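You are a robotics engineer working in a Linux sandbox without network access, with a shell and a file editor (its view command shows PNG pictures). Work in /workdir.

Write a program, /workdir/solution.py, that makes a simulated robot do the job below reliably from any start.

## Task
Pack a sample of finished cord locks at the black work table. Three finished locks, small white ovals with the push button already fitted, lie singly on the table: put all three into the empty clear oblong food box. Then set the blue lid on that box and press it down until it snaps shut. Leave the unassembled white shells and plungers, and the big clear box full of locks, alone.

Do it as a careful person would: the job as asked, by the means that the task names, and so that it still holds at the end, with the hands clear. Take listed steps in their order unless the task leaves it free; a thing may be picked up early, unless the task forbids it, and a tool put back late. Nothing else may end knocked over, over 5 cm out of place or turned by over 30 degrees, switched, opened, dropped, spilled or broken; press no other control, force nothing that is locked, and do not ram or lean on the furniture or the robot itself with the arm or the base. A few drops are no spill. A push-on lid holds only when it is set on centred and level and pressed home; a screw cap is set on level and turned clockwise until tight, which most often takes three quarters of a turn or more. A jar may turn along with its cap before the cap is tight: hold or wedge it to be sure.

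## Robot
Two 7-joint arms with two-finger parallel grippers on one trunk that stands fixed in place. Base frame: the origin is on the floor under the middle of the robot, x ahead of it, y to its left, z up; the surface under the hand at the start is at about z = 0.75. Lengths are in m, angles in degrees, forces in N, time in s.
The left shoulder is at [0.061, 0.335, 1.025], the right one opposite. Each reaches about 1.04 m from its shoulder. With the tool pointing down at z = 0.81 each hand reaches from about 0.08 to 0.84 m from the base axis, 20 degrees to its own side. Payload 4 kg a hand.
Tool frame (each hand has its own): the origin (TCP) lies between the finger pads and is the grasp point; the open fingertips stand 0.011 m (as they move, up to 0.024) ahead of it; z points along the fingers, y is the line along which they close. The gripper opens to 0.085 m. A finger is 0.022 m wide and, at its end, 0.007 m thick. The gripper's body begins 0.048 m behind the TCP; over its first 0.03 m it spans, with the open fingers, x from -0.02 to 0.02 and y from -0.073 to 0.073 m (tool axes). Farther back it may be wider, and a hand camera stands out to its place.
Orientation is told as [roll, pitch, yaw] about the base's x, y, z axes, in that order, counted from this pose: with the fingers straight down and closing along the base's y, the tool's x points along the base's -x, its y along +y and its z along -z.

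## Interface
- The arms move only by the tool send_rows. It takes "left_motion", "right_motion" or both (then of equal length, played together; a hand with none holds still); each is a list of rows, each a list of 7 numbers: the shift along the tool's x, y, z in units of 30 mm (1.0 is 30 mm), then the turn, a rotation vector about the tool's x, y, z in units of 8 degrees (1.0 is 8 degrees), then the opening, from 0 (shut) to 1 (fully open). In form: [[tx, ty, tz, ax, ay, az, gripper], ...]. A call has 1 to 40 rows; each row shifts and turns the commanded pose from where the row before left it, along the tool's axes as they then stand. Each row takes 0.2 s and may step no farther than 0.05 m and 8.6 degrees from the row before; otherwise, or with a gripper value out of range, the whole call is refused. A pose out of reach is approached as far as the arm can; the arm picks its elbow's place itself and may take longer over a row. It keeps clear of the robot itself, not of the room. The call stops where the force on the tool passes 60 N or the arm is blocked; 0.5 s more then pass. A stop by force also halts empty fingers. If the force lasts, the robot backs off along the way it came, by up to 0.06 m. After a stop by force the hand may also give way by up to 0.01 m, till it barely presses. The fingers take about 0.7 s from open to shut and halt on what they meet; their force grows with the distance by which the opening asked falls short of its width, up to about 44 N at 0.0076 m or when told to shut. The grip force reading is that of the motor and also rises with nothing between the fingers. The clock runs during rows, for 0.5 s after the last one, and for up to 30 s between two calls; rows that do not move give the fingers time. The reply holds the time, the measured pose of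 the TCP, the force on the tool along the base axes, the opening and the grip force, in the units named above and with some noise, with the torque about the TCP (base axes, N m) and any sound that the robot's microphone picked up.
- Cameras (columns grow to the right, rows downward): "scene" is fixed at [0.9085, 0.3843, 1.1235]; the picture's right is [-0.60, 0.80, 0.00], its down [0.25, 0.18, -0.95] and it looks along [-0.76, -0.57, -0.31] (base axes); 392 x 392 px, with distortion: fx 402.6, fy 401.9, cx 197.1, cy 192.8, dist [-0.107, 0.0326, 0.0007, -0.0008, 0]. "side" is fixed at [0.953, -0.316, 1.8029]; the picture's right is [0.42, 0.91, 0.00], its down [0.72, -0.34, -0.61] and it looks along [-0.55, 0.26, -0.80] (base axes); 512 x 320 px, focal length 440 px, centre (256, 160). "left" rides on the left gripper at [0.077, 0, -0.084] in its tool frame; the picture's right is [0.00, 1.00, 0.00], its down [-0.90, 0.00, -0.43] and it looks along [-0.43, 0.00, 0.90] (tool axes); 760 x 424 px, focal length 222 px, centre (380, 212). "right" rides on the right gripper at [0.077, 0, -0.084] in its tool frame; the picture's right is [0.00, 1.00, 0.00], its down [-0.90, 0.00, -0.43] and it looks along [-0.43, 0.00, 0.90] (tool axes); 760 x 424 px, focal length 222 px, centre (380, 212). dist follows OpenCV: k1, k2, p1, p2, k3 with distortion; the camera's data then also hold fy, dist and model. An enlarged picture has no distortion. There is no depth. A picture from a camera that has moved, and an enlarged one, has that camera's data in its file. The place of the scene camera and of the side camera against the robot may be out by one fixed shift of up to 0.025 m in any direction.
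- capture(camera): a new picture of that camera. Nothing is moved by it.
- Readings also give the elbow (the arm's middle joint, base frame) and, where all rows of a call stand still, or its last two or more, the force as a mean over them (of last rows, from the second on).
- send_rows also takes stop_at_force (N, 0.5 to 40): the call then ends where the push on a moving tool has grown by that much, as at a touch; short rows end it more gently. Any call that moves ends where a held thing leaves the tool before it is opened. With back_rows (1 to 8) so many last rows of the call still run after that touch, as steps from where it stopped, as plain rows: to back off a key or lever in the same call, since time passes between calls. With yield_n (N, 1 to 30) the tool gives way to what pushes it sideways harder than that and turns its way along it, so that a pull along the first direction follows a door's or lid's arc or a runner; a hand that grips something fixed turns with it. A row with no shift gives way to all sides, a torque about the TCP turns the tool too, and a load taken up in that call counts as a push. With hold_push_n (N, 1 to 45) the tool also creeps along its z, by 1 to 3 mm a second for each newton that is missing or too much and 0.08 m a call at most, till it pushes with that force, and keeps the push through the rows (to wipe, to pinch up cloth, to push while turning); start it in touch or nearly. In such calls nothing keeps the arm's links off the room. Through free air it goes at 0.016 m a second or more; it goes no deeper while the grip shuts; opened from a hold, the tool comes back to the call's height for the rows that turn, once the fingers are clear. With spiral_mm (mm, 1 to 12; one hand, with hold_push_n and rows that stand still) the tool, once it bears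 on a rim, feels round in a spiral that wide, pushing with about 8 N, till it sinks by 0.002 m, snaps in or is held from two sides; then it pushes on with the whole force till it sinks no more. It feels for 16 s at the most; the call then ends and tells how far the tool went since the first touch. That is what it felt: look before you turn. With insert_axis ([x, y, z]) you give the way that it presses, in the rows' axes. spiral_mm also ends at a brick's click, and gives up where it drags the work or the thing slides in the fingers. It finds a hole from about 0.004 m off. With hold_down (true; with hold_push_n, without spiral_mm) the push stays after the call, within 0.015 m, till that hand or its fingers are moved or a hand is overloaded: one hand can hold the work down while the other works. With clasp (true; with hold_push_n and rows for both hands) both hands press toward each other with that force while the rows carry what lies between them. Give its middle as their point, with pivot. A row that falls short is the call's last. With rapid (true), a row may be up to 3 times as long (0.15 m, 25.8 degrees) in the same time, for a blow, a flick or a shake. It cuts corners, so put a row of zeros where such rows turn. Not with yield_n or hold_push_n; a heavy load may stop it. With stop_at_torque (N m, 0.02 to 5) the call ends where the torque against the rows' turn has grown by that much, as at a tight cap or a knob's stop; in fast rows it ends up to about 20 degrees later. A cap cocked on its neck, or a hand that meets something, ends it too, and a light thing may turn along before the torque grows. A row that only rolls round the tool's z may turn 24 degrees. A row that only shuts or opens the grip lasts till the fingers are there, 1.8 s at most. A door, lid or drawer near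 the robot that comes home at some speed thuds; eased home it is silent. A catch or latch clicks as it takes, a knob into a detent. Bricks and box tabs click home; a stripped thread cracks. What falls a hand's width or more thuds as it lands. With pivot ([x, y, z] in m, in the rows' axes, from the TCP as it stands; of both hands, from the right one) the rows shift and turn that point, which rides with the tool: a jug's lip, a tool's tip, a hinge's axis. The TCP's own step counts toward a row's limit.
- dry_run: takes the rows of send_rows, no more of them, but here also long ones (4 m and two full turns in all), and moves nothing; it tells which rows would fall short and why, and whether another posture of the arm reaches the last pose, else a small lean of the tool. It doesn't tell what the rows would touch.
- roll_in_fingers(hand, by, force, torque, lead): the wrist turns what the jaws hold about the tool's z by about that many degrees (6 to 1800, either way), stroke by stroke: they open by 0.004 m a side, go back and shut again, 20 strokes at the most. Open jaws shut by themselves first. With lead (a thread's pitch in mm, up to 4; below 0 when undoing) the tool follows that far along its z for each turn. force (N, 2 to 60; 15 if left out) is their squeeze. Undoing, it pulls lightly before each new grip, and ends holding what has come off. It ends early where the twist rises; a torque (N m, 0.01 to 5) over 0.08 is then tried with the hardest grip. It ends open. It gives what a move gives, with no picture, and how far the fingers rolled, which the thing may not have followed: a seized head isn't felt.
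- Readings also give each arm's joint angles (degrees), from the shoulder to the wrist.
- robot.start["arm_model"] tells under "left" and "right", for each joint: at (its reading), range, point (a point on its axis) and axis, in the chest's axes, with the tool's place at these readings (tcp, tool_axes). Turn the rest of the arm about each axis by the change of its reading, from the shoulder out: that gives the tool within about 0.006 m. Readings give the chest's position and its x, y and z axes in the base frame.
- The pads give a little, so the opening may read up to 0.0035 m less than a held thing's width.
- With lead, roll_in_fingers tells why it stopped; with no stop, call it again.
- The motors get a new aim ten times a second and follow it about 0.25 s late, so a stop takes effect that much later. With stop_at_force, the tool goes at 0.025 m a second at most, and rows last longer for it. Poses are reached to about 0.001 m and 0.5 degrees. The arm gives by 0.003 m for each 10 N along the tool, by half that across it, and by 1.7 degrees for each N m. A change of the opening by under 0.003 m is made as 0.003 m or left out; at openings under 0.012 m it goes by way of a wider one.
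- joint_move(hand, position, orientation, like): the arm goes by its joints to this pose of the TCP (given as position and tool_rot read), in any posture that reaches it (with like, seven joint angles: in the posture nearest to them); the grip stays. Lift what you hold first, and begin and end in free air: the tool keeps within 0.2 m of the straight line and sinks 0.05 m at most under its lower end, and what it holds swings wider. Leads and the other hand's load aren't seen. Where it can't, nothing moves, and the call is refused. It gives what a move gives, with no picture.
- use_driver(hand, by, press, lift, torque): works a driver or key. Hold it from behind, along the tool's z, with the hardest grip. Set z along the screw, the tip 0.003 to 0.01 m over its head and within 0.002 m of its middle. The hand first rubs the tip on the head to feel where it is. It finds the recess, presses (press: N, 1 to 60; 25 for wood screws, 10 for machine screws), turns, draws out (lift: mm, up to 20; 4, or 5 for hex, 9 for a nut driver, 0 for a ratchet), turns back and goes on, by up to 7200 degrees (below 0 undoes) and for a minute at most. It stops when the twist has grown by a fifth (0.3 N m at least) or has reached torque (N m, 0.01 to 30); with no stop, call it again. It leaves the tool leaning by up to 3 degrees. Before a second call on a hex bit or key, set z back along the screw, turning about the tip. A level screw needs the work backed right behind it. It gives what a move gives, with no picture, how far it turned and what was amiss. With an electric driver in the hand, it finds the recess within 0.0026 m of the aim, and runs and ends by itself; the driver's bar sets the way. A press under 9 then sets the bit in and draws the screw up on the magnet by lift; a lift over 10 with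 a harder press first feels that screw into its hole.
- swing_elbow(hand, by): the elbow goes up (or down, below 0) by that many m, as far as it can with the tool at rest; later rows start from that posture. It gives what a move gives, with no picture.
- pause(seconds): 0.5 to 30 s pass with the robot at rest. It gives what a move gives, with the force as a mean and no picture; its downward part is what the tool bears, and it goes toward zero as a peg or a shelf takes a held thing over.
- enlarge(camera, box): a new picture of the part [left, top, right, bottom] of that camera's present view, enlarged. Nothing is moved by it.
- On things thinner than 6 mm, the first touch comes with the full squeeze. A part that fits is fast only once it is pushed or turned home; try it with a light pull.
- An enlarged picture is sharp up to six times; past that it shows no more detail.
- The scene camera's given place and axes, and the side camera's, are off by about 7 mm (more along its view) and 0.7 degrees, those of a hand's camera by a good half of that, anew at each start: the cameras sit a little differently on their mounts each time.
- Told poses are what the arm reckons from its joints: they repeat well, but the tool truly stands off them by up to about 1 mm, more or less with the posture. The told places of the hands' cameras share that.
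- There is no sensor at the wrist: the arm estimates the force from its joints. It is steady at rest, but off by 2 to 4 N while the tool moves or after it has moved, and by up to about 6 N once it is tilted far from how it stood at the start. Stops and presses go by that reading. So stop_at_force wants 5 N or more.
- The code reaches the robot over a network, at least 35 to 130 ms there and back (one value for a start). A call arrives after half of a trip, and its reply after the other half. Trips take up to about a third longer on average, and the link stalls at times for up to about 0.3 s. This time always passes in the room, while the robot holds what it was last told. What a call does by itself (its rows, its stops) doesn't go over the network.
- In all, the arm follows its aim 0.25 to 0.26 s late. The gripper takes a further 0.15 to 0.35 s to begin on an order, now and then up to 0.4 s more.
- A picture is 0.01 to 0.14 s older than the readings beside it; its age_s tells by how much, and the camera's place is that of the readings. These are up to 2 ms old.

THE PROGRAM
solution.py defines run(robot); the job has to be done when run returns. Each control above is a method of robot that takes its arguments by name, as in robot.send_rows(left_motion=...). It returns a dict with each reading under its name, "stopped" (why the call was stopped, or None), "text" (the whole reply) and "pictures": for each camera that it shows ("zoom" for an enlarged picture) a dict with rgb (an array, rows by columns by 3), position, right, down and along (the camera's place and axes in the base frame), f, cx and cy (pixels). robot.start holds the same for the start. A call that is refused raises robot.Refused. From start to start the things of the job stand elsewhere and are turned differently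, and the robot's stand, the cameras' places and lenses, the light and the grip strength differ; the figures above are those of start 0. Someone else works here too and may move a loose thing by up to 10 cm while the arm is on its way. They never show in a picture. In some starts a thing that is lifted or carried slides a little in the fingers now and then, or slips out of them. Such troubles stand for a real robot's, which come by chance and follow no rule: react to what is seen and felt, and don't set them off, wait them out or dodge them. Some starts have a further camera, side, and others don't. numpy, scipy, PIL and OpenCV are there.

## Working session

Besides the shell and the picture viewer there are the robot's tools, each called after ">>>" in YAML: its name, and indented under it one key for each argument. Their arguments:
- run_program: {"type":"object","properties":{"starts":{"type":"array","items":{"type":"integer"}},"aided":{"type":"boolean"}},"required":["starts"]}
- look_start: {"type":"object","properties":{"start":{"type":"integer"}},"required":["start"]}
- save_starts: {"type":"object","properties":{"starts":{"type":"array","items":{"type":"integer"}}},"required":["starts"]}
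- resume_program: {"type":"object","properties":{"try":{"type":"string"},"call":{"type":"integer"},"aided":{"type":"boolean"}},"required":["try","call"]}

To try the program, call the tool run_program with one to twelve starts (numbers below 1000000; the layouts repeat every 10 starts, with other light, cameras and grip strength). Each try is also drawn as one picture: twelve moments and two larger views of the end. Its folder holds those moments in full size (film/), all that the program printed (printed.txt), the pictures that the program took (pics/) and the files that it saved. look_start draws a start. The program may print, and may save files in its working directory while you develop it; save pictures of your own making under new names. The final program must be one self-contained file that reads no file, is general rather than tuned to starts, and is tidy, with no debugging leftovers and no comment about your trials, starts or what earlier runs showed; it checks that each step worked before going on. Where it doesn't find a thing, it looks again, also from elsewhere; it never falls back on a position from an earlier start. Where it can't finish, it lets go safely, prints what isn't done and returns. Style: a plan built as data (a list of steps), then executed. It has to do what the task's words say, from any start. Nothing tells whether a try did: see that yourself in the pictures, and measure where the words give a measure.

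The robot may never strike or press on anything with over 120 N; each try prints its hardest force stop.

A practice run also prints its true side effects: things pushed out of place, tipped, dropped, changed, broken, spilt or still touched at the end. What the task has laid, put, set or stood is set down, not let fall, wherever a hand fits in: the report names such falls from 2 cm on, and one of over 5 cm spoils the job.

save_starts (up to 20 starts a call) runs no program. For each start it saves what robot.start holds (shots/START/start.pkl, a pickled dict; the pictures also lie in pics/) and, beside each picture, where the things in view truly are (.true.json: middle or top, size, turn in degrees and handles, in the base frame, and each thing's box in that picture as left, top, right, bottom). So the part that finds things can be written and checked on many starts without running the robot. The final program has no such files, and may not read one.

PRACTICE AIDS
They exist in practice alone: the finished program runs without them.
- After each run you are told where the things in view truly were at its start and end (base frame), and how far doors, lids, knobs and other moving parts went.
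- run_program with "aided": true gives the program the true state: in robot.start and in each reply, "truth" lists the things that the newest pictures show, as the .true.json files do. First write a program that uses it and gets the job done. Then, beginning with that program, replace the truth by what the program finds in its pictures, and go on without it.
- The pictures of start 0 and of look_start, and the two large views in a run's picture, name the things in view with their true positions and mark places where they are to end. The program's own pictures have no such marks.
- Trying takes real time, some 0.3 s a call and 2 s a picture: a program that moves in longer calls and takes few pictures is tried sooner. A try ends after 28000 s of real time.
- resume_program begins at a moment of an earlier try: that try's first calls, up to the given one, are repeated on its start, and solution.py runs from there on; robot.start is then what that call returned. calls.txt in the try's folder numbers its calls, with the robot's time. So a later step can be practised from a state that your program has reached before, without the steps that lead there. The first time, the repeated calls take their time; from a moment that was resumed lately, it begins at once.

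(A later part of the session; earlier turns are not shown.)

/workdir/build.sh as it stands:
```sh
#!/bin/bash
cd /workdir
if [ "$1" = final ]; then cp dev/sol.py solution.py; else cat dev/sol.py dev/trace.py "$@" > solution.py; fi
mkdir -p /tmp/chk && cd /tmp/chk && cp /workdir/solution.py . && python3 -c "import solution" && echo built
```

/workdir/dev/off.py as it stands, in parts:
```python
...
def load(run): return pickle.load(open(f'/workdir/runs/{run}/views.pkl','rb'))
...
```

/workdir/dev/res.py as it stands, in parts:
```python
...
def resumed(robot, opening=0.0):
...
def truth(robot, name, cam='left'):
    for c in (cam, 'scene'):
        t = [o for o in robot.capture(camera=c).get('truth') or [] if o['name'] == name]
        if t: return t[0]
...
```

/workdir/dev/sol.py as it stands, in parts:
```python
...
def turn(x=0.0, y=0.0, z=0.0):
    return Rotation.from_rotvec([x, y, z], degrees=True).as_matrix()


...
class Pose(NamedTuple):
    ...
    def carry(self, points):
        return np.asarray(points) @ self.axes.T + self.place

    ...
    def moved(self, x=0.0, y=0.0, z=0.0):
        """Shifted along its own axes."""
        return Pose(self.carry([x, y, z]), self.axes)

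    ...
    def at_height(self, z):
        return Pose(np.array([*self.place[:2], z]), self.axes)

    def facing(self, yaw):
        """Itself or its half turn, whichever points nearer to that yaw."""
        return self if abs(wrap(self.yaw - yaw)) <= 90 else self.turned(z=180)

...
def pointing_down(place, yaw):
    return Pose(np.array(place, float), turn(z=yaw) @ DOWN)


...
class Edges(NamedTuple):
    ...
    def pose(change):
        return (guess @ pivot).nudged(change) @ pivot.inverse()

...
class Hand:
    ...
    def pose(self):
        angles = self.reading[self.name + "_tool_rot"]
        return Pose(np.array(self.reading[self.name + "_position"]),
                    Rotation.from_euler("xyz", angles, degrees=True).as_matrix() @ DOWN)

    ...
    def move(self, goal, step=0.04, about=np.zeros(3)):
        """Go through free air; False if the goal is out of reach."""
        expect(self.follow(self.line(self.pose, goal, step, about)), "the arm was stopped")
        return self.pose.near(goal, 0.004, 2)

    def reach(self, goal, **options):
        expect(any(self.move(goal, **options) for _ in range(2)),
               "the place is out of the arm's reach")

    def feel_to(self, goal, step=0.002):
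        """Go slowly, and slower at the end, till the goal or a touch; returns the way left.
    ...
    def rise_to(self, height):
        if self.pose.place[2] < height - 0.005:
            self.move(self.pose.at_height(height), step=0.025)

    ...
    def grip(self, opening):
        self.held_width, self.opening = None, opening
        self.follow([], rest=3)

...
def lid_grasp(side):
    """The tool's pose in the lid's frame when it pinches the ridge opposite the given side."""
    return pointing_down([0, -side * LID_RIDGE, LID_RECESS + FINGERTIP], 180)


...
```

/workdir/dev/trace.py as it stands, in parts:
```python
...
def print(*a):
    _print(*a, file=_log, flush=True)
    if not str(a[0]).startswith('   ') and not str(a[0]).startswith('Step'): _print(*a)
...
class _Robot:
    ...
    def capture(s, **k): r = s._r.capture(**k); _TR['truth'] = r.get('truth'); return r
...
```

>>> resume_program:
  try: "runs/059_start138"
  call: 240
  aided: true

```text
start 138: the program ran to its end; ended at 433 s after 1 calls; force stops 0; side effects: lidded box was pushed out of place; lidded box/cap is still touched; picture: runs/061_start138/film.png
truly, at the start (base frame, m): finished cord lock middle [0.63, 0.08, 0.754], turned 90.0 degrees; lidded box middle [0.508, -0.061, 0.78], turned 166.0 degrees; finished cord lock middle [0.49, -0.18, 0.754], turned 90.0 degrees; finished cord lock middle [0.41, -0.16, 0.754], turned 90.0 degrees; lid middle [0.51, 0.171, 0.763], turned 90.0 degrees; cord lock button middle [0.497, -0.18, 0.754], slid to -0.0 (shut 0.0, open 0.004); cord lock button middle [0.417, -0.16, 0.754], slid to -0.0 (shut 0.0, open 0.004); cord lock button middle [0.637, 0.08, 0.754], slid to -0.0 (shut 0.0, open 0.004); bench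 scale tare button middle [0.634, -0.135, 0.769], slid to -0.0 (shut 0.0, open 0.002); spring stock bag middle [0.672, -0.395, 0.761]; parts scoop middle [0.698, -0.212, 0.771], turned -180.0 degrees; shell stock bag middle [0.669, -0.501, 0.766]
truly, at the end (base frame, m): finished cord lock middle [0.416, -0.062, 0.758], turned 172.0 degrees; lidded box middle [0.441, -0.051, 0.78], turned 171.0 degrees; finished cord lock middle [0.462, -0.036, 0.758], turned 153.0 degrees; finished cord lock middle [0.457, -0.068, 0.758], turned 149.0 degrees; lid middle [0.441, -0.051, 0.811], turned 171.0 degrees; cord lock button middle [0.46, -0.062, 0.758], slid to -0.0 (shut 0.0, open 0.004); cord lock button middle [0.465, -0.03, 0.758], slid to -0.0 (shut 0.0, open 0.004); bench scale tare button middle [0.634, -0.135, 0.769], slid to -0.0 (shut 0.0, open 0.002); bench scale middle [0.72, -0.08, 0.759], turned -90.0 degrees; parts scoop middle [0.698, -0.212, 0.771], turned -180.0 degrees; spring stock bag middle [0.672, -0.395, 0.761]
truly, parts that move: cord lock button slides from 0 (shut) to 4 (open) mm: -0 at the start, -0 to 0.5 on the way, -0 at the end; bench scale tare button slides from 0 (shut) to 2 (open) mm: -0 at the start, -0 to -0 on the way, -0 at the end
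433.2 [0.4345, -0.093, 0.8393] [0.0, -0.1, 171.1] [0.6, 0.0, -0.6] 0.012 None []
[('lidded box', [0.441, -0.051, 0.78], 171.0, 0), ('lid', [0.441, -0.051, 0.811], 171.0, 0)]
```

```bash
cd /workdir && grep -n -B14 -A22 "heard: snap" runs/033_start51/trace.txt | cut -c1-250 | head -70; python3 - <<'EOF'
from PIL import Image, ImageDraw
import glob
fs = [f for f in sorted(glob.glob("/workdir/runs/059_start138/pics/*.png")) if int(f.split("/")[-1][:3]) >= 137]
W,H = 250,140
sheet = Image.new("RGB",(W*7,H*((len(fs)+6)//7)))
for i,f in enumerate(fs):
    im = Image.open(f).convert("RGB"); im.thumbnail((W,H))
    sheet.paste(im,(W*(i%7),H*(i//7))); ImageDraw.Draw(sheet).text((W*(i%7)+3,H*(i//7)+3), f.split("/")[-1][:-4], fill=(255,255,0))
sheet.save("/workdir/dbg/s138.png")
EOF
```

```text
71-     fit lid 2 1.00
72-   lid [ 0.4521 -0.0101  0.803 ] yaw -81.1 roll 0.4 pitch 0.2 [('lidded b', [0.453, -0.01, 0.78], -81.0, 0), ('lid', [0.453, -0.01, 0.811], 99.0, 0)]
73-    t97.8 l n6 [0.4092, -0.0182, 0.8804] [-0.4, -0.2, 99.2] F [0.3, -0.4, 0.4] w 0.0264   
74-    t100.7 l n12 [0.4099, -0.0163, 0.8531] [-0.4, -0.2, 98.7] F [0.0, -0.2, 0.6] w 0.0264 {'stop_at_force': 6.0}  
75-   felt 0.8 mm short t 100.7 [ 0.4099 -0.0163  0.8531] [0.0, -0.2, 0.6]
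76-     fit lid 1 1.00
77-   see_lid 1 rel [ 0.0009 -0.0004 -0.0126] yaw 0.3 roll -0.1 pitch 0.3 world [ 0.4523 -0.0105  0.8027] yaw -81.0 roll 0.3 pitch 0.5 guess [ 0.4521 -0.0101  0.803 ] yaw -81.1 roll 0.4 pitch 0.2 [('lid', [0.453, -0.01, 0.811], 99.0, 0)]
78-    t103.4 l n10 [0.4097, -0.0175, 0.8387] [-0.5, -0.5, 99.0] F [-1.3, -1.3, 0.8] w 0.0264 {'stop_at_force': 6.0}  
79-   felt 0.3 mm short t 103.4 [ 0.4097 -0.0175  0.8387] [-1.3, -1.3, 0.8]
80-    t105.1 l n3 [0.4105, -0.0176, 0.8389] [-0.4, -0.4, 99.1] F [-1.4, -0.6, 2.2] w 0.0119   
81-   grip 0.000 -> 0.0119 28.2 [-1.4, -0.6, 2.2]
82-    t108.7 l n15 [0.3948, 0.0348, 0.8391] [-0.1, 0.0, 123.9] F [0.9, -3.6, 3.1] w 0.0119   
83-    t110.2 l n3 [0.3946, 0.0349, 0.8386] [-0.1, -0.1, 123.9] F [-0.2, -1.8, 2.1] w 0.0261   
84-   grip 0.026 -> 0.0261 0.1 [-0.2, -1.8, 2.1]
85:    t111.8 l n5 [0.3945, 0.0349, 0.8908] [-0.1, 0.0, 123.9] F [0.8, -0.5, -1.4] w 0.0261   ['heard: snap']
86-    t113.7 l n4 [0.3507, 0.0675, 0.9477] [0.0, 0.2, 123.9] F [0.2, -0.2, -0.5] w 0.0851   
87-    t115.3 l n5 [0.4504, 0.1342, 0.9476] [0.1, -0.4, 123.6] F [-0.1, -0.2, 0.9] w 0.0851   
88-     fit lid 2 1.00
89-   lid [0.4346 0.0629 0.8028] yaw -56.1 roll 0.2 pitch 0.3 [('lidded b', [0.435, 0.063, 0.78], -56.0, 0), ('lid', [0.435, 0.064, 0.811], 124.0, 0)]
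90-Step: press the lid shut.
91-    t117.5 l n5 [0.4349, 0.0621, 0.8608] [0.0, 0.1, 123.8] F [0.0, -0.1, 0.6] w 0.0   
92-    t121.2 l n19 [0.4351, 0.0622, 0.8386] [0.0, 0.1, 123.8] F [0.0, 0.2, 1.5] w 0.0 {'stop_at_force': 6.0} stopped in row 16 (left hand): the force on the tool changed by as muc 
93-   felt 5.8 mm short t 121.2 [0.4351 0.0622 0.8386] [0.0, 0.2, 1.5]
94-    t124.2 l n12 [0.4355, 0.0616, 0.8379] [-0.3, 0.3, 123.8] F [-5.2, 3.4, 29.7] w 0.0 {'hold_push_n': 30}  
95-    t125.7 l n5 [0.4351, 0.0627, 0.8869] [0.0, 0.1, 123.8] F [-0.5, -0.2, -0.8] w 0.0   
96-    t127.3 l n5 [0.3548, 0.0719, 0.9482] [-0.1, -0.1, 123.9] F [0.1, 0.0, -0.7] w 0.0851   
97-    t129.1 l n6 [0.4543, 0.1388, 0.9479] [0.0, -0.1, 123.9] F [-1.5, -1.0, 0.3] w 0.0851   
98-     fit lid 2 1.00
99-   lid [0.4352 0.0627 0.8029] yaw -56.1 roll 0.1 pitch 0.3 [('lidded b', [0.435, 0.063, 0.78], -56.0, 0), ('lid', [0.436, 0.063, 0.811], 124.0, 0)]
100-Done: the locks are in the box and its lid has snapped shut.
101-    t130.4 r n3 [0.3297, -0.4195, 1.0505] [0.1, 0.0, -44.9] F [-0.2, -1.2, 0.4] w 0.0851   
102-    t133.8 l n13 [0.3292, 0.4201, 1.0497] [-0.4, 0.1, 45.3] F [0.9, -0.5, 0.6] w 0.0851   
```

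View /workdir/dbg/s138.png

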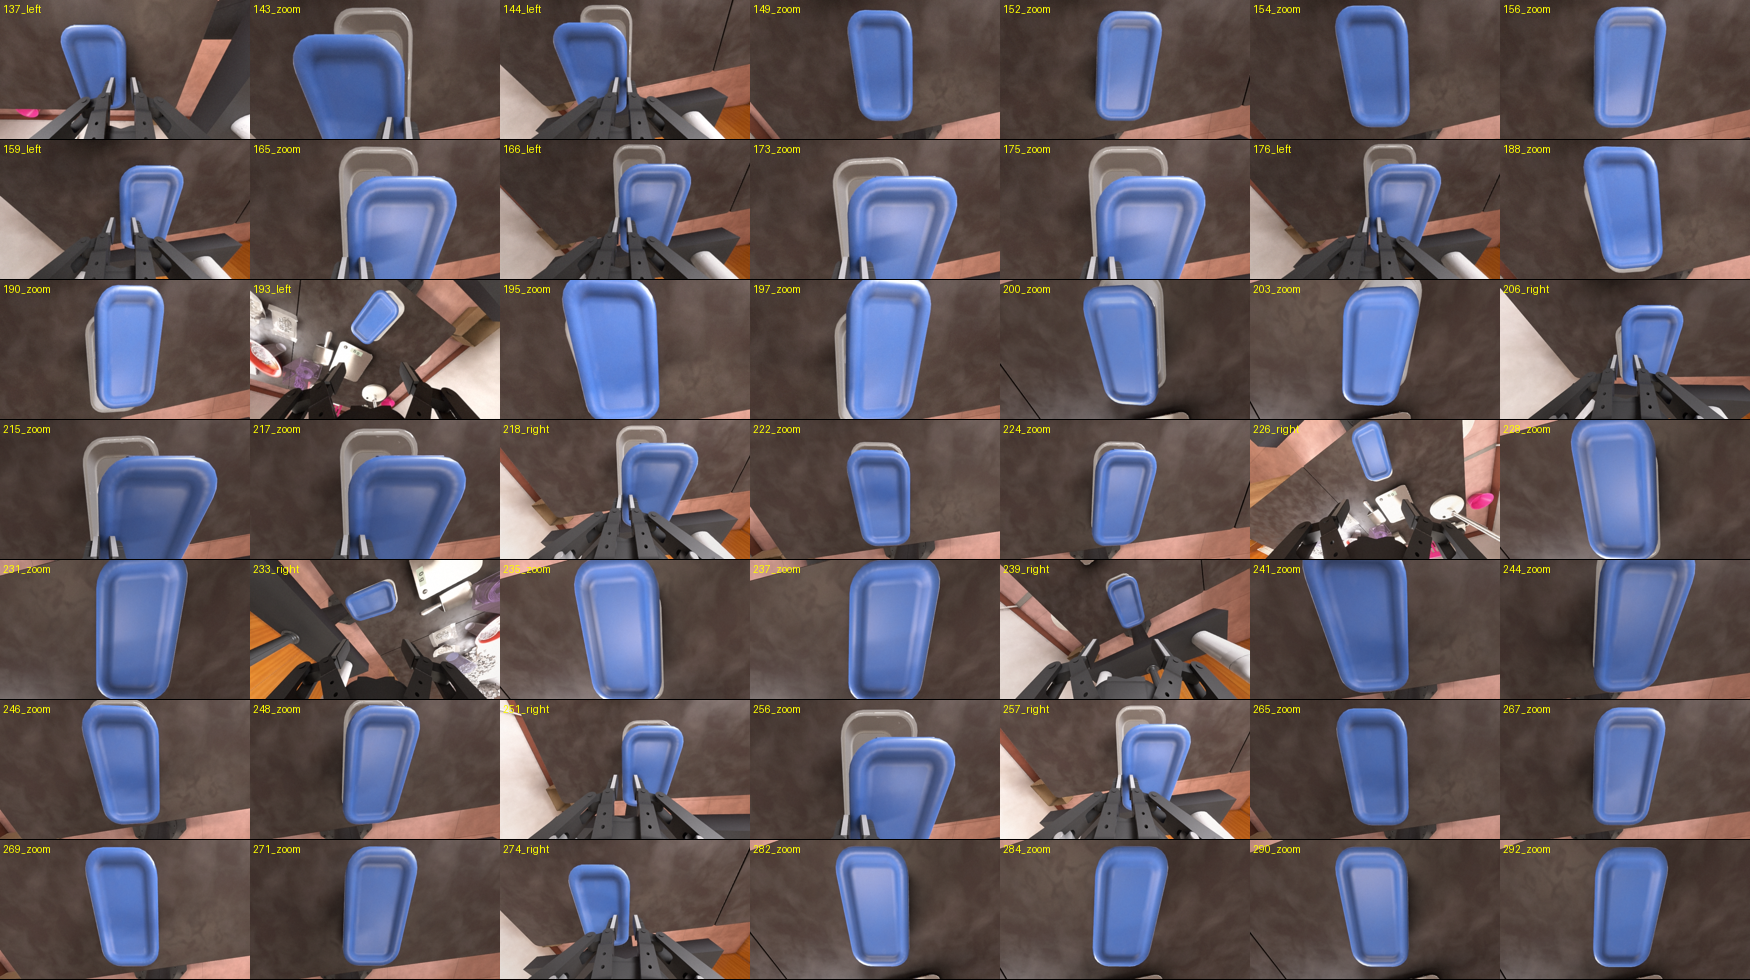

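```bash
cd /workdir && cat > dev/x9.py <<'EOF'

def show(robot, tag, cam="right"):
    t = robot.capture(camera="scene").get("truth") or []
    _print(tag, [(o["name"], o["centre"], o.get("yaw"), o.get("tilt")) for o in t if o["name"] in ("lid", "lidded box")])

def run(robot):
    r, job = resumed(robot)
    hand = job.hand = job.hands[0]
    b = truth(robot, "lidded box", "right")
    job.box = Pose(np.array([*b["centre"][:2], 0.811]), turn(z=b["yaw"]))
    job.lid = job.box.at_height(0.8025).facing(hand.yaw + 180)
    hand.rise_to(job.travel_height + 0.02)
    show(robot, "risen")
    side = 1
    hand.opening = 0.026
    g = job.lid @ lid_grasp(side)
    hand.reach(g.moved(z=-0.04))
    hand.feel_to(g.moved(z=0.002))
    hand.grip(0.0)
    _print("width", hand.width)
    for dz in (0.005, 0.01, 0.02):
        hand.move(hand.pose.moved(z=-dz), step=0.005)
        show(robot, f"up {dz} F {hand.reading['right_wrist_force']} w {hand.width}")
    hand.move(hand.pose.moved(z=0.034), step=0.005)
    hand.grip(0.026)
    hand.rise_to(job.travel_height + 0.02)
    show(robot, "end")
    _print(hand.sounds)
EOF
./build.sh dev/res.py dev/x9.py
```

```text
built
```

>>> resume_program:
  try: "runs/059_start138"
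  call: 250
  aided: true

```text
start 138: the program ran to its end; ended at 475 s after 19 calls; force stops 0; side effects: none; picture: runs/062_start138/film.png
truly, at the start (base frame, m): finished cord lock middle [0.63, 0.08, 0.754], turned 90.0 degrees; lidded box middle [0.508, -0.061, 0.78], turned 166.0 degrees; finished cord lock middle [0.49, -0.18, 0.754], turned 90.0 degrees; finished cord lock middle [0.41, -0.16, 0.754], turned 90.0 degrees; lid middle [0.51, 0.171, 0.763], turned 90.0 degrees; cord lock button middle [0.497, -0.18, 0.754], slid to -0.0 (shut 0.0, open 0.004); cord lock button middle [0.417, -0.16, 0.754], slid to -0.0 (shut 0.0, open 0.004); cord lock button middle [0.637, 0.08, 0.754], slid to -0.0 (shut 0.0, open 0.004); bench scale tare button middle [0.634, -0.135, 0.769], slid to -0.0 (shut 0.0, open 0.002); spring stock bag middle [0.672, -0.395, 0.761]; parts scoop middle [0.698, -0.212, 0.771], turned -180.0 degrees; shell stock bag middle [0.669, -0.501, 0.766]
truly, at the end (base frame, m): lidded box middle [0.459, -0.077, 0.78], turned 165.0 degrees; finished cord lock middle [0.473, -0.096, 0.758], turned 142.0 degrees; lid middle [0.459, -0.077, 0.811], turned 165.0 degrees; bench scale tare button middle [0.634, -0.135, 0.769], slid to -0.0 (shut 0.0, open 0.002); bench scale middle [0.72, -0.08, 0.759], turned -90.0 degrees; parts scoop middle [0.698, -0.212, 0.771], turned -180.0 degrees; work lamp middle [0.88, 0.061, 0.978], turned 0.0 degrees; spring stock bag middle [0.672, -0.395, 0.761]
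truly, parts that move: cord lock button slides from 0 (shut) to 4 (open) mm: -0 at the start, -0 to -0 on the way, -0 at the end; bench scale tare button slides from 0 (shut) to 2 (open) mm: -0 at the start, -0 to -0 on the way, -0 at the end
risen [('lidded box', [0.46, -0.074, 0.78], 165.0, 0), ('lid', [0.46, -0.074, 0.811], 165.0, 0)]
width 0.012
up 0.005 F [1.2, 0.0, -1.5] w 0.012 [('lidded box', [0.46, -0.075, 0.784], 165.0, 0), ('lid', [0.46, -0.074, 0.814], 165.0, 0)]
up 0.01 F [1.6, -0.2, -2.1] w 0.012 [('lidded box', [0.46, -0.075, 0.794], 165.0, 0), ('lid', [0.46, -0.074, 0.824], 165.0, 0)]
up 0.02 F [1.8, -0.2, -2.2] w 0.012 [('lidded box', [0.46, -0.074, 0.814], 165.0, 0), ('lid', [0.46, -0.074, 0.844], 165.0, 0)]
end [('lidded box', [0.459, -0.077, 0.78], 165.0, 0), ('lid', [0.459, -0.077, 0.811], 165.0, 0)]
[]
```

```bash
cd /workdir && python3 - <<'EOF'
from PIL import Image, ImageDraw
import glob
fs = [f for f in sorted(glob.glob("/workdir/runs/059_start138/pics/*.png")) if 13 <= int(f.split("/")[-1][:3]) <= 53]
fs += sorted(glob.glob("/workdir/runs/059_start138/film/*.png"))[:5]
W,H = 440,300
sheet = Image.new("RGB",(W*4,H*((len(fs)+3)//4)))
for i,f in enumerate(fs):
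    im = Image.open(f).convert("RGB")
    if "film" in f: im = im.crop((70,220,330,392)).resize((W,int(W*172/260)), Image.LANCZOS)
    im.thumbnail((W,H))
    sheet.paste(im,(W*(i%4),H*(i//4))); ImageDraw.Draw(sheet).text((W*(i%4)+3,H*(i//4)+3), f.split("/")[-1][:-4], fill=(255,255,0))
sheet.save("/workdir/dbg/s138b.png")
EOF
```

```text
(no output)
```

View /workdir/dbg/s138b.png

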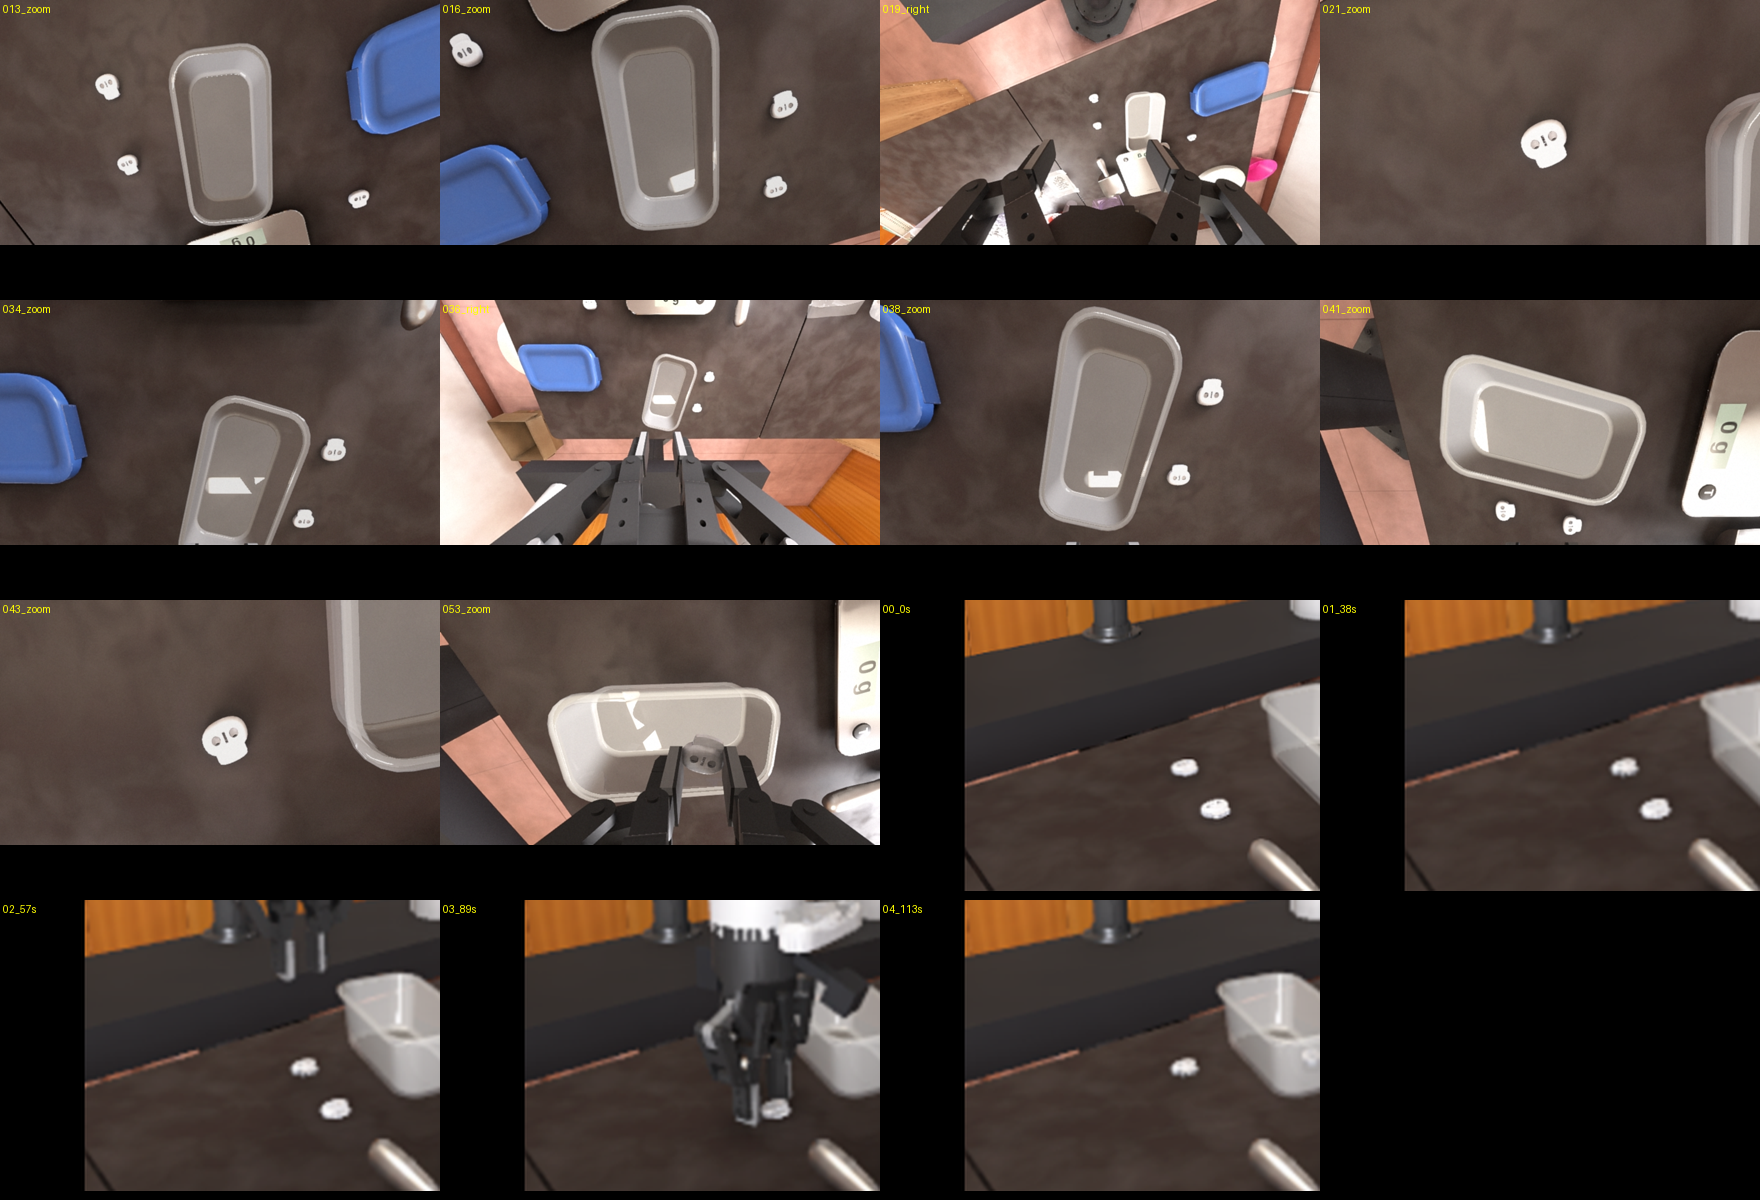

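```bash
cd /workdir && cat > dev/x9.py <<'EOF'

def run(robot):
    s = robot.start
    _print(s["time_s"], s["right_position"], s["right_tool_rot"], s["right_wrist_force"], s["right_gripper_width"], s.get("stopped"), [l for l in s["text"].splitlines() if l.startswith("heard")])
    t = robot.capture(camera="right").get("truth") or []
    _print([(o["name"], o["centre"], o.get("yaw"), o.get("tilt")) for o in t if o["name"] in ("lid", "lidded box")])
EOF
./build.sh dev/x9.py
```

```text
built
```

>>> resume_program:
  try: "runs/059_start138"
  call: 18
  aided: true

```text
start 138: the program ran to its end; ended at 45 s after 1 calls; force stops 0; side effects: none; picture: runs/063_start138/film.png
truly, at the start (base frame, m): finished cord lock middle [0.63, 0.08, 0.754], turned 90.0 degrees; lidded box middle [0.508, -0.061, 0.78], turned 166.0 degrees; finished cord lock middle [0.49, -0.18, 0.754], turned 90.0 degrees; finished cord lock middle [0.41, -0.16, 0.754], turned 90.0 degrees; lid middle [0.51, 0.171, 0.763], turned 90.0 degrees; cord lock button middle [0.497, -0.18, 0.754], slid to -0.0 (shut 0.0, open 0.004); cord lock button middle [0.417, -0.16, 0.754], slid to -0.0 (shut 0.0, open 0.004); cord lock button middle [0.637, 0.08, 0.754], slid to -0.0 (shut 0.0, open 0.004); bench scale tare button middle [0.634, -0.135, 0.769], slid to -0.0 (shut 0.0, open 0.002); spring stock bag middle [0.672, -0.395, 0.761]; parts scoop middle [0.698, -0.212, 0.771], turned -180.0 degrees; shell stock bag middle [0.669, -0.501, 0.766]
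truly, at the end (base frame, m): finished cord lock middle [0.63, 0.08, 0.754], turned 90.0 degrees; lidded box middle [0.508, -0.061, 0.78], turned 166.0 degrees; finished cord lock middle [0.49, -0.18, 0.754], turned 90.0 degrees; finished cord lock middle [0.41, -0.16, 0.754], turned 90.0 degrees; cord lock button middle [0.417, -0.16, 0.754], slid to -0.0 (shut 0.0, open 0.004); cord lock button middle [0.497, -0.18, 0.754], slid to -0.0 (shut 0.0, open 0.004); bench scale tare button middle [0.634, -0.135, 0.769], slid to -0.0 (shut 0.0, open 0.002); parts scoop middle [0.698, -0.212, 0.771], turned -180.0 degrees; bench scale middle [0.72, -0.08, 0.759], turned -90.0 degrees; cord lock button middle [0.637, 0.08, 0.754], slid to -0.0 (shut 0.0, open 0.004); lid middle [0.51, 0.171, 0.763], turned 90.0 degrees; spring stock bag middle [0.672, -0.395, 0.761]; shell stock bag middle [0.669, -0.501, 0.766]
truly, parts that move: cord lock button slides from 0 (shut) to 4 (open) mm: -0 at the start, -0 to -0 on the way, -0 at the end; bench scale tare button slides from 0 (shut) to 2 (open) mm: -0 at the start, -0 to -0 on the way, -0 at the end
45.2 [0.4107, -0.1591, 0.8708] [-0.1, -0.2, 0.1] [1.2, 0.1, 0.4] 0.0372 None []
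[('lidded box', [0.508, -0.061, 0.78], 166.0, 0), ('lid', [0.51, 0.171, 0.763], 90.0, 3)]
```

>>> resume_program:
  try: "runs/059_start138"
  call: 19
  aided: true

```text
start 138: the program ran to its end; ended at 50 s after 1 calls; force stops 0; side effects: lidded box is still touched; picture: runs/064_start138/film.png
truly, at the start (base frame, m): finished cord lock middle [0.63, 0.08, 0.754], turned 90.0 degrees; lidded box middle [0.508, -0.061, 0.78], turned 166.0 degrees; finished cord lock middle [0.49, -0.18, 0.754], turned 90.0 degrees; finished cord lock middle [0.41, -0.16, 0.754], turned 90.0 degrees; lid middle [0.51, 0.171, 0.763], turned 90.0 degrees; cord lock button middle [0.497, -0.18, 0.754], slid to -0.0 (shut 0.0, open 0.004); cord lock button middle [0.417, -0.16, 0.754], slid to -0.0 (shut 0.0, open 0.004); cord lock button middle [0.637, 0.08, 0.754], slid to -0.0 (shut 0.0, open 0.004); bench scale tare button middle [0.634, -0.135, 0.769], slid to -0.0 (shut 0.0, open 0.002); spring stock bag middle [0.672, -0.395, 0.761]; parts scoop middle [0.698, -0.212, 0.771], turned -180.0 degrees; shell stock bag middle [0.669, -0.501, 0.766]
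truly, at the end (base frame, m): finished cord lock middle [0.63, 0.08, 0.754], turned 90.0 degrees; lidded box middle [0.456, -0.076, 0.78], turned 166.0 degrees; finished cord lock middle [0.49, -0.18, 0.754], turned 90.0 degrees; finished cord lock middle [0.41, -0.16, 0.754], turned 90.0 degrees; cord lock button middle [0.417, -0.16, 0.754], slid to -0.0 (shut 0.0, open 0.004); cord lock button middle [0.497, -0.18, 0.754], slid to -0.0 (shut 0.0, open 0.004); bench scale tare button middle [0.634, -0.135, 0.769], slid to -0.0 (shut 0.0, open 0.002); parts scoop middle [0.698, -0.212, 0.771], turned -180.0 degrees; bench scale middle [0.72, -0.08, 0.759], turned -90.0 degrees; cord lock button middle [0.637, 0.08, 0.754], slid to -0.0 (shut 0.0, open 0.004); lid middle [0.51, 0.171, 0.763], turned 90.0 degrees; spring stock bag middle [0.672, -0.395, 0.761]; shell stock bag middle [0.669, -0.501, 0.766]
truly, parts that move: cord lock button slides from 0 (shut) to 4 (open) mm: -0 at the start, -0 to -0 on the way, -0 at the end; bench scale tare button slides from 0 (shut) to 2 (open) mm: -0 at the start, -0 to -0 on the way, -0 at the end
49.5 [0.411, -0.1593, 0.7885] [0.0, -0.2, 0.1] [1.0, 0.8, 1.3] 0.0372 stopped in row 19 (right hand): the force on the tool changed by as much as was asked; the commanded pose now lies on the row's line, as far along as the tool got []
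[('lidded box', [0.456, -0.076, 0.78], 166.0, 0), ('lid', [0.51, 0.171, 0.763], 90.0, 3)]
```

```bash
cd /workdir && cat > dev/x9.py <<'EOF'

def run(robot):
    r, job = resumed(robot)
    hand = job.hand = job.hands[0]
    hand.rise_to(0.88)
    b = truth(robot, "lidded box", "right")
    _print("box", b["centre"], b["yaw"])
    box = Pose(np.array([*b["centre"][:2], 0.811]), turn(z=b["yaw"])).facing(0)
    hand.opening = 0.03
    g = pointing_down(box.carry([0, -0.042, 0.006]), box.yaw)
    hand.reach(g.at_height(0.88))
    hand.feel_to(g)
    hand.grip(0.0)
    shift = np.array([*TARGET, 0]) - np.array([*b["centre"][:2], 0])
    hand.move(Pose(hand.pose.place + shift, hand.pose.axes), step=0.006)
    hand.grip(0.03)
    hand.rise_to(0.9)
    b = truth(robot, "lidded box", "right")
    _print("box", b["centre"], b["yaw"])
EOF
echo "TARGET = (0.427, -0.084)" > dev/cfg3.py; ./build.sh dev/res.py dev/cfg3.py dev/x9.py
```

```text
built
```

>>> resume_program:
  try: "runs/059_start138"
  call: 19
  aided: true

```text
start 138: the program ran to its end; ended at 66 s after 12 calls; force stops 0; side effects: lidded box was pushed out of place; picture: runs/065_start138/film.png
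truly, at the start (base frame, m): finished cord lock middle [0.63, 0.08, 0.754], turned 90.0 degrees; lidded box middle [0.508, -0.061, 0.78], turned 166.0 degrees; finished cord lock middle [0.49, -0.18, 0.754], turned 90.0 degrees; finished cord lock middle [0.41, -0.16, 0.754], turned 90.0 degrees; lid middle [0.51, 0.171, 0.763], turned 90.0 degrees; cord lock button middle [0.497, -0.18, 0.754], slid to -0.0 (shut 0.0, open 0.004); cord lock button middle [0.417, -0.16, 0.754], slid to -0.0 (shut 0.0, open 0.004); cord lock button middle [0.637, 0.08, 0.754], slid to -0.0 (shut 0.0, open 0.004); bench scale tare button middle [0.634, -0.135, 0.769], slid to -0.0 (shut 0.0, open 0.002); spring stock bag middle [0.672, -0.395, 0.761]; parts scoop middle [0.698, -0.212, 0.771], turned -180.0 degrees; shell stock bag middle [0.669, -0.501, 0.766]
truly, at the end (base frame, m): finished cord lock middle [0.63, 0.08, 0.754], turned 90.0 degrees; lidded box middle [0.426, -0.085, 0.78], turned 166.0 degrees; finished cord lock middle [0.49, -0.18, 0.754], turned 90.0 degrees; finished cord lock middle [0.41, -0.16, 0.754], turned 90.0 degrees; cord lock button middle [0.417, -0.16, 0.754], slid to -0.0 (shut 0.0, open 0.004); cord lock button middle [0.497, -0.18, 0.754], slid to -0.0 (shut 0.0, open 0.004); bench scale tare button middle [0.634, -0.135, 0.769], slid to -0.0 (shut 0.0, open 0.002); parts scoop middle [0.698, -0.212, 0.771], turned -180.0 degrees; cord lock button middle [0.637, 0.08, 0.754], slid to -0.0 (shut 0.0, open 0.004); bench scale middle [0.72, -0.08, 0.759], turned -90.0 degrees; lid middle [0.51, 0.171, 0.763], turned 90.0 degrees; spring stock bag middle [0.672, -0.395, 0.761]
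truly, parts that move: cord lock button slides from 0 (shut) to 4 (open) mm: -0 at the start, -0 to -0 on the way, -0 at the end; bench scale tare button slides from 0 (shut) to 2 (open) mm: -0 at the start, -0 to -0 on the way, -0 at the end
box [0.456, -0.076, 0.78] 166.0
box [0.426, -0.085, 0.78] 166.0
```

```bash
cd /workdir && echo "TARGET = (0.442, -0.079)" > dev/cfg3.py; ./build.sh dev/res.py dev/cfg3.py dev/x9.py
```

```text
built
```

>>> resume_program:
  try: "runs/059_start138"
  call: 19
  aided: true

```text
start 138: the program ran to its end; ended at 65 s after 12 calls; force stops 0; side effects: none; picture: runs/066_start138/film.png
truly, at the start (base frame, m): finished cord lock middle [0.63, 0.08, 0.754], turned 90.0 degrees; lidded box middle [0.508, -0.061, 0.78], turned 166.0 degrees; finished cord lock middle [0.49, -0.18, 0.754], turned 90.0 degrees; finished cord lock middle [0.41, -0.16, 0.754], turned 90.0 degrees; lid middle [0.51, 0.171, 0.763], turned 90.0 degrees; cord lock button middle [0.497, -0.18, 0.754], slid to -0.0 (shut 0.0, open 0.004); cord lock button middle [0.417, -0.16, 0.754], slid to -0.0 (shut 0.0, open 0.004); cord lock button middle [0.637, 0.08, 0.754], slid to -0.0 (shut 0.0, open 0.004); bench scale tare button middle [0.634, -0.135, 0.769], slid to -0.0 (shut 0.0, open 0.002); spring stock bag middle [0.672, -0.395, 0.761]; parts scoop middle [0.698, -0.212, 0.771], turned -180.0 degrees; shell stock bag middle [0.669, -0.501, 0.766]
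truly, at the end (base frame, m): finished cord lock middle [0.63, 0.08, 0.754], turned 90.0 degrees; lidded box middle [0.441, -0.08, 0.78], turned 166.0 degrees; finished cord lock middle [0.49, -0.18, 0.754], turned 90.0 degrees; finished cord lock middle [0.41, -0.16, 0.754], turned 90.0 degrees; cord lock button middle [0.417, -0.16, 0.754], slid to -0.0 (shut 0.0, open 0.004); cord lock button middle [0.497, -0.18, 0.754], slid to -0.0 (shut 0.0, open 0.004); bench scale tare button middle [0.634, -0.135, 0.769], slid to -0.0 (shut 0.0, open 0.002); parts scoop middle [0.698, -0.212, 0.771], turned -180.0 degrees; cord lock button middle [0.637, 0.08, 0.754], slid to -0.0 (shut 0.0, open 0.004); bench scale middle [0.72, -0.08, 0.759], turned -90.0 degrees; lid middle [0.51, 0.171, 0.763], turned 90.0 degrees; spring stock bag middle [0.672, -0.395, 0.761]
truly, parts that move: cord lock button slides from 0 (shut) to 4 (open) mm: -0 at the start, -0 to -0 on the way, -0 at the end; bench scale tare button slides from 0 (shut) to 2 (open) mm: -0 at the start, -0 to -0 on the way, -0 at the end
box [0.456, -0.076, 0.78] 166.0
box [0.441, -0.08, 0.78] 166.0
```

```bash
cd /workdir && echo "TARGET = (0.456, -0.032)" > dev/cfg3.py; ./build.sh dev/res.py dev/cfg3.py dev/x9.py
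```

```text
built
```

>>> resume_program:
  try: "runs/059_start138"
  call: 19
  aided: true

```text
start 138: the program ran to its end; ended at 67 s after 12 calls; force stops 0; side effects: lidded box was pushed out of place; picture: runs/067_start138/film.png
truly, at the start (base frame, m): finished cord lock middle [0.63, 0.08, 0.754], turned 90.0 degrees; lidded box middle [0.508, -0.061, 0.78], turned 166.0 degrees; finished cord lock middle [0.49, -0.18, 0.754], turned 90.0 degrees; finished cord lock middle [0.41, -0.16, 0.754], turned 90.0 degrees; lid middle [0.51, 0.171, 0.763], turned 90.0 degrees; cord lock button middle [0.497, -0.18, 0.754], slid to -0.0 (shut 0.0, open 0.004); cord lock button middle [0.417, -0.16, 0.754], slid to -0.0 (shut 0.0, open 0.004); cord lock button middle [0.637, 0.08, 0.754], slid to -0.0 (shut 0.0, open 0.004); bench scale tare button middle [0.634, -0.135, 0.769], slid to -0.0 (shut 0.0, open 0.002); spring stock bag middle [0.672, -0.395, 0.761]; parts scoop middle [0.698, -0.212, 0.771], turned -180.0 degrees; shell stock bag middle [0.669, -0.501, 0.766]
truly, at the end (base frame, m): finished cord lock middle [0.63, 0.08, 0.754], turned 90.0 degrees; lidded box middle [0.456, -0.032, 0.78], turned 166.0 degrees; finished cord lock middle [0.49, -0.18, 0.754], turned 90.0 degrees; finished cord lock middle [0.41, -0.16, 0.754], turned 90.0 degrees; cord lock button middle [0.417, -0.16, 0.754], slid to -0.0 (shut 0.0, open 0.004); cord lock button middle [0.497, -0.18, 0.754], slid to -0.0 (shut 0.0, open 0.004); bench scale tare button middle [0.634, -0.135, 0.769], slid to -0.0 (shut 0.0, open 0.002); cord lock button middle [0.637, 0.08, 0.754], slid to -0.0 (shut 0.0, open 0.004); lid middle [0.51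, 0.171, 0.763], turned 90.0 degrees; bench scale middle [0.72, -0.08, 0.759], turned -90.0 degrees; parts scoop middle [0.698, -0.212, 0.771], turned -180.0 degrees; spring stock bag middle [0.672, -0.395, 0.761]
truly, parts that move: cord lock button slides from 0 (shut) to 4 (open) mm: -0 at the start, -0 to -0 on the way, -0 at the end; bench scale tare button slides from 0 (shut) to 2 (open) mm: -0 at the start, -0 to -0 on the way, -0 at the end
box [0.456, -0.076, 0.78] 166.0
box [0.456, -0.032, 0.78] 166.0
```

```bash
cd /workdir && echo "TARGET = (0.478, -0.061)" > dev/cfg3.py; ./build.sh dev/res.py dev/cfg3.py dev/x9.py
```

```text
built
```

>>> resume_program:
  try: "runs/058_start128"
  call: 18
  aided: true

```text
start 128: the program ran to its end; ended at 60 s after 12 calls; force stops 0; side effects: none; picture: runs/068_start128/film.png
truly, at the start (base frame, m): finished cord lock middle [0.63, 0.08, 0.754], turned 90.0 degrees; lidded box middle [0.508, -0.061, 0.78], turned 166.0 degrees; finished cord lock middle [0.49, -0.18, 0.754], turned 90.0 degrees; finished cord lock middle [0.41, -0.16, 0.754], turned 90.0 degrees; cord lock button middle [0.497, -0.18, 0.754], slid to -0.0 (shut 0.0, open 0.004); cord lock button middle [0.417, -0.16, 0.754], slid to -0.0 (shut 0.0, open 0.004); bench scale tare button middle [0.634, -0.135, 0.769], slid to -0.0 (shut 0.0, open 0.002); lid middle [0.51, 0.17, 0.763], turned 90.0 degrees; parts scoop middle [0.698, -0.212, 0.771], turned 180.0 degrees; spring stock bag middle [0.672, -0.395, 0.761]; bench scale middle [0.72, -0.08, 0.759], turned -90.0 degrees; cord lock button middle [0.637, 0.08, 0.754], slid to -0.0 (shut 0.0, open 0.004); shell stock bag middle [0.669, -0.502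, 0.766]
truly, at the end (base frame, m): finished cord lock middle [0.63, 0.08, 0.754], turned 90.0 degrees; lidded box middle [0.477, -0.063, 0.78], turned 166.0 degrees; finished cord lock middle [0.49, -0.18, 0.754], turned 90.0 degrees; finished cord lock middle [0.41, -0.16, 0.754], turned 90.0 degrees; cord lock button middle [0.417, -0.16, 0.754], slid to -0.0 (shut 0.0, open 0.004); cord lock button middle [0.497, -0.18, 0.754], slid to -0.0 (shut 0.0, open 0.004); bench scale tare button middle [0.634, -0.135, 0.769], slid to -0.0 (shut 0.0, open 0.002); cord lock button middle [0.637, 0.08, 0.754], slid to -0.0 (shut 0.0, open 0.004); bench scale middle [0.72, -0.08, 0.759], turned -90.0 degrees; parts scoop middle [0.698, -0.212, 0.771], turned 180.0 degrees; lid middle [0.51, 0.17, 0.763], turned 90.0 degrees; spring stock bag middle [0.672, -0.395, 0.761]
truly, parts that move: cord lock button slides from 0 (shut) to 4 (open) mm: -0 at the start, -0 to -0 on the way, -0 at the end; bench scale tare button slides from 0 (shut) to 2 (open) mm: -0 at the start, -0 to -0 on the way, -0 at the end
box [0.508, -0.061, 0.78] 166.0
box [0.477, -0.063, 0.78] 166.0
```

```bash
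cd /workdir && cat dev/off.py | head -40; cat runs/059_start138/pics/222_zoom.json; cat > dev/t138.py <<'EOF'
import sys, json, importlib.util, numpy as np
from PIL import Image
spec = importlib.util.spec_from_file_location("sol", "/workdir/dev/sol.py"); S = importlib.util.module_from_spec(spec); spec.loader.exec_module(S)
np.set_printoptions(precision=4, suppress=True, linewidth=200)
D = "/workdir/runs/059_start138/pics/"
def view(name, mount=S.ORIGIN, gap=0.085):
    j = json.load(open(D + name + ".json"))
    pic = dict(j); pic["rgb"] = np.asarray(Image.open(D + name + ".png").convert("RGB"))
    return pic
print(view("222_zoom").keys())
EOF
python3 dev/t138.py
```

```text
import pickle,sys,numpy as np,cv2,importlib.util
spec=importlib.util.spec_from_file_location('sol','/workdir/dev/sol.py'); sol=importlib.util.module_from_spec(spec); sys.modules['sol']=sol; spec.loader.exec_module(sol)
globals().update({k:v for k,v in vars(sol).items() if not k.startswith('__')})
np.set_printoptions(precision=4,suppress=True,linewidth=200)
def mk(v,told=False):
    w=View.__new__(View); w.rgb=v['rgb'].astype(np.float32); w.told=Pose(*v['told']); w.camera=Pose(*v['told' if told else 'camera'])
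    w.f=v['f']; w.centre=v['centre']; w.size=np.array(w.rgb.shape[1::-1]); w.finger_gap=v['gap']; return w
def load(run): return pickle.load(open(f'/workdir/runs/{run}/views.pkl','rb'))
def tr(v,name):
    return next((o for o in (v['truth'] or []) if o['name']==name),None)
def fmt(p):
    if p is None: return 'None'
    v = turn_vector(turn(z=-p.yaw) @ p.axes)
    return '%s yaw %.1f roll %.1f pitch %.1f' % (p.place, p.yaw, v[0], v[1])
{"position": [0.4638, -0.1271, 1.0707], "right": [-0.1572, -0.9875, -0.001], "down": [-0.8911, 0.1415, 0.4312], "along": [-0.4257, 0.0687, -0.9023], "f": 401.1, "cx": 500.0, "cy": 382.5, "age_s": 0.03}dict_keys(['position', 'right', 'down', 'along', 'f', 'cx', 'cy', 'age_s', 'rgb'])
```

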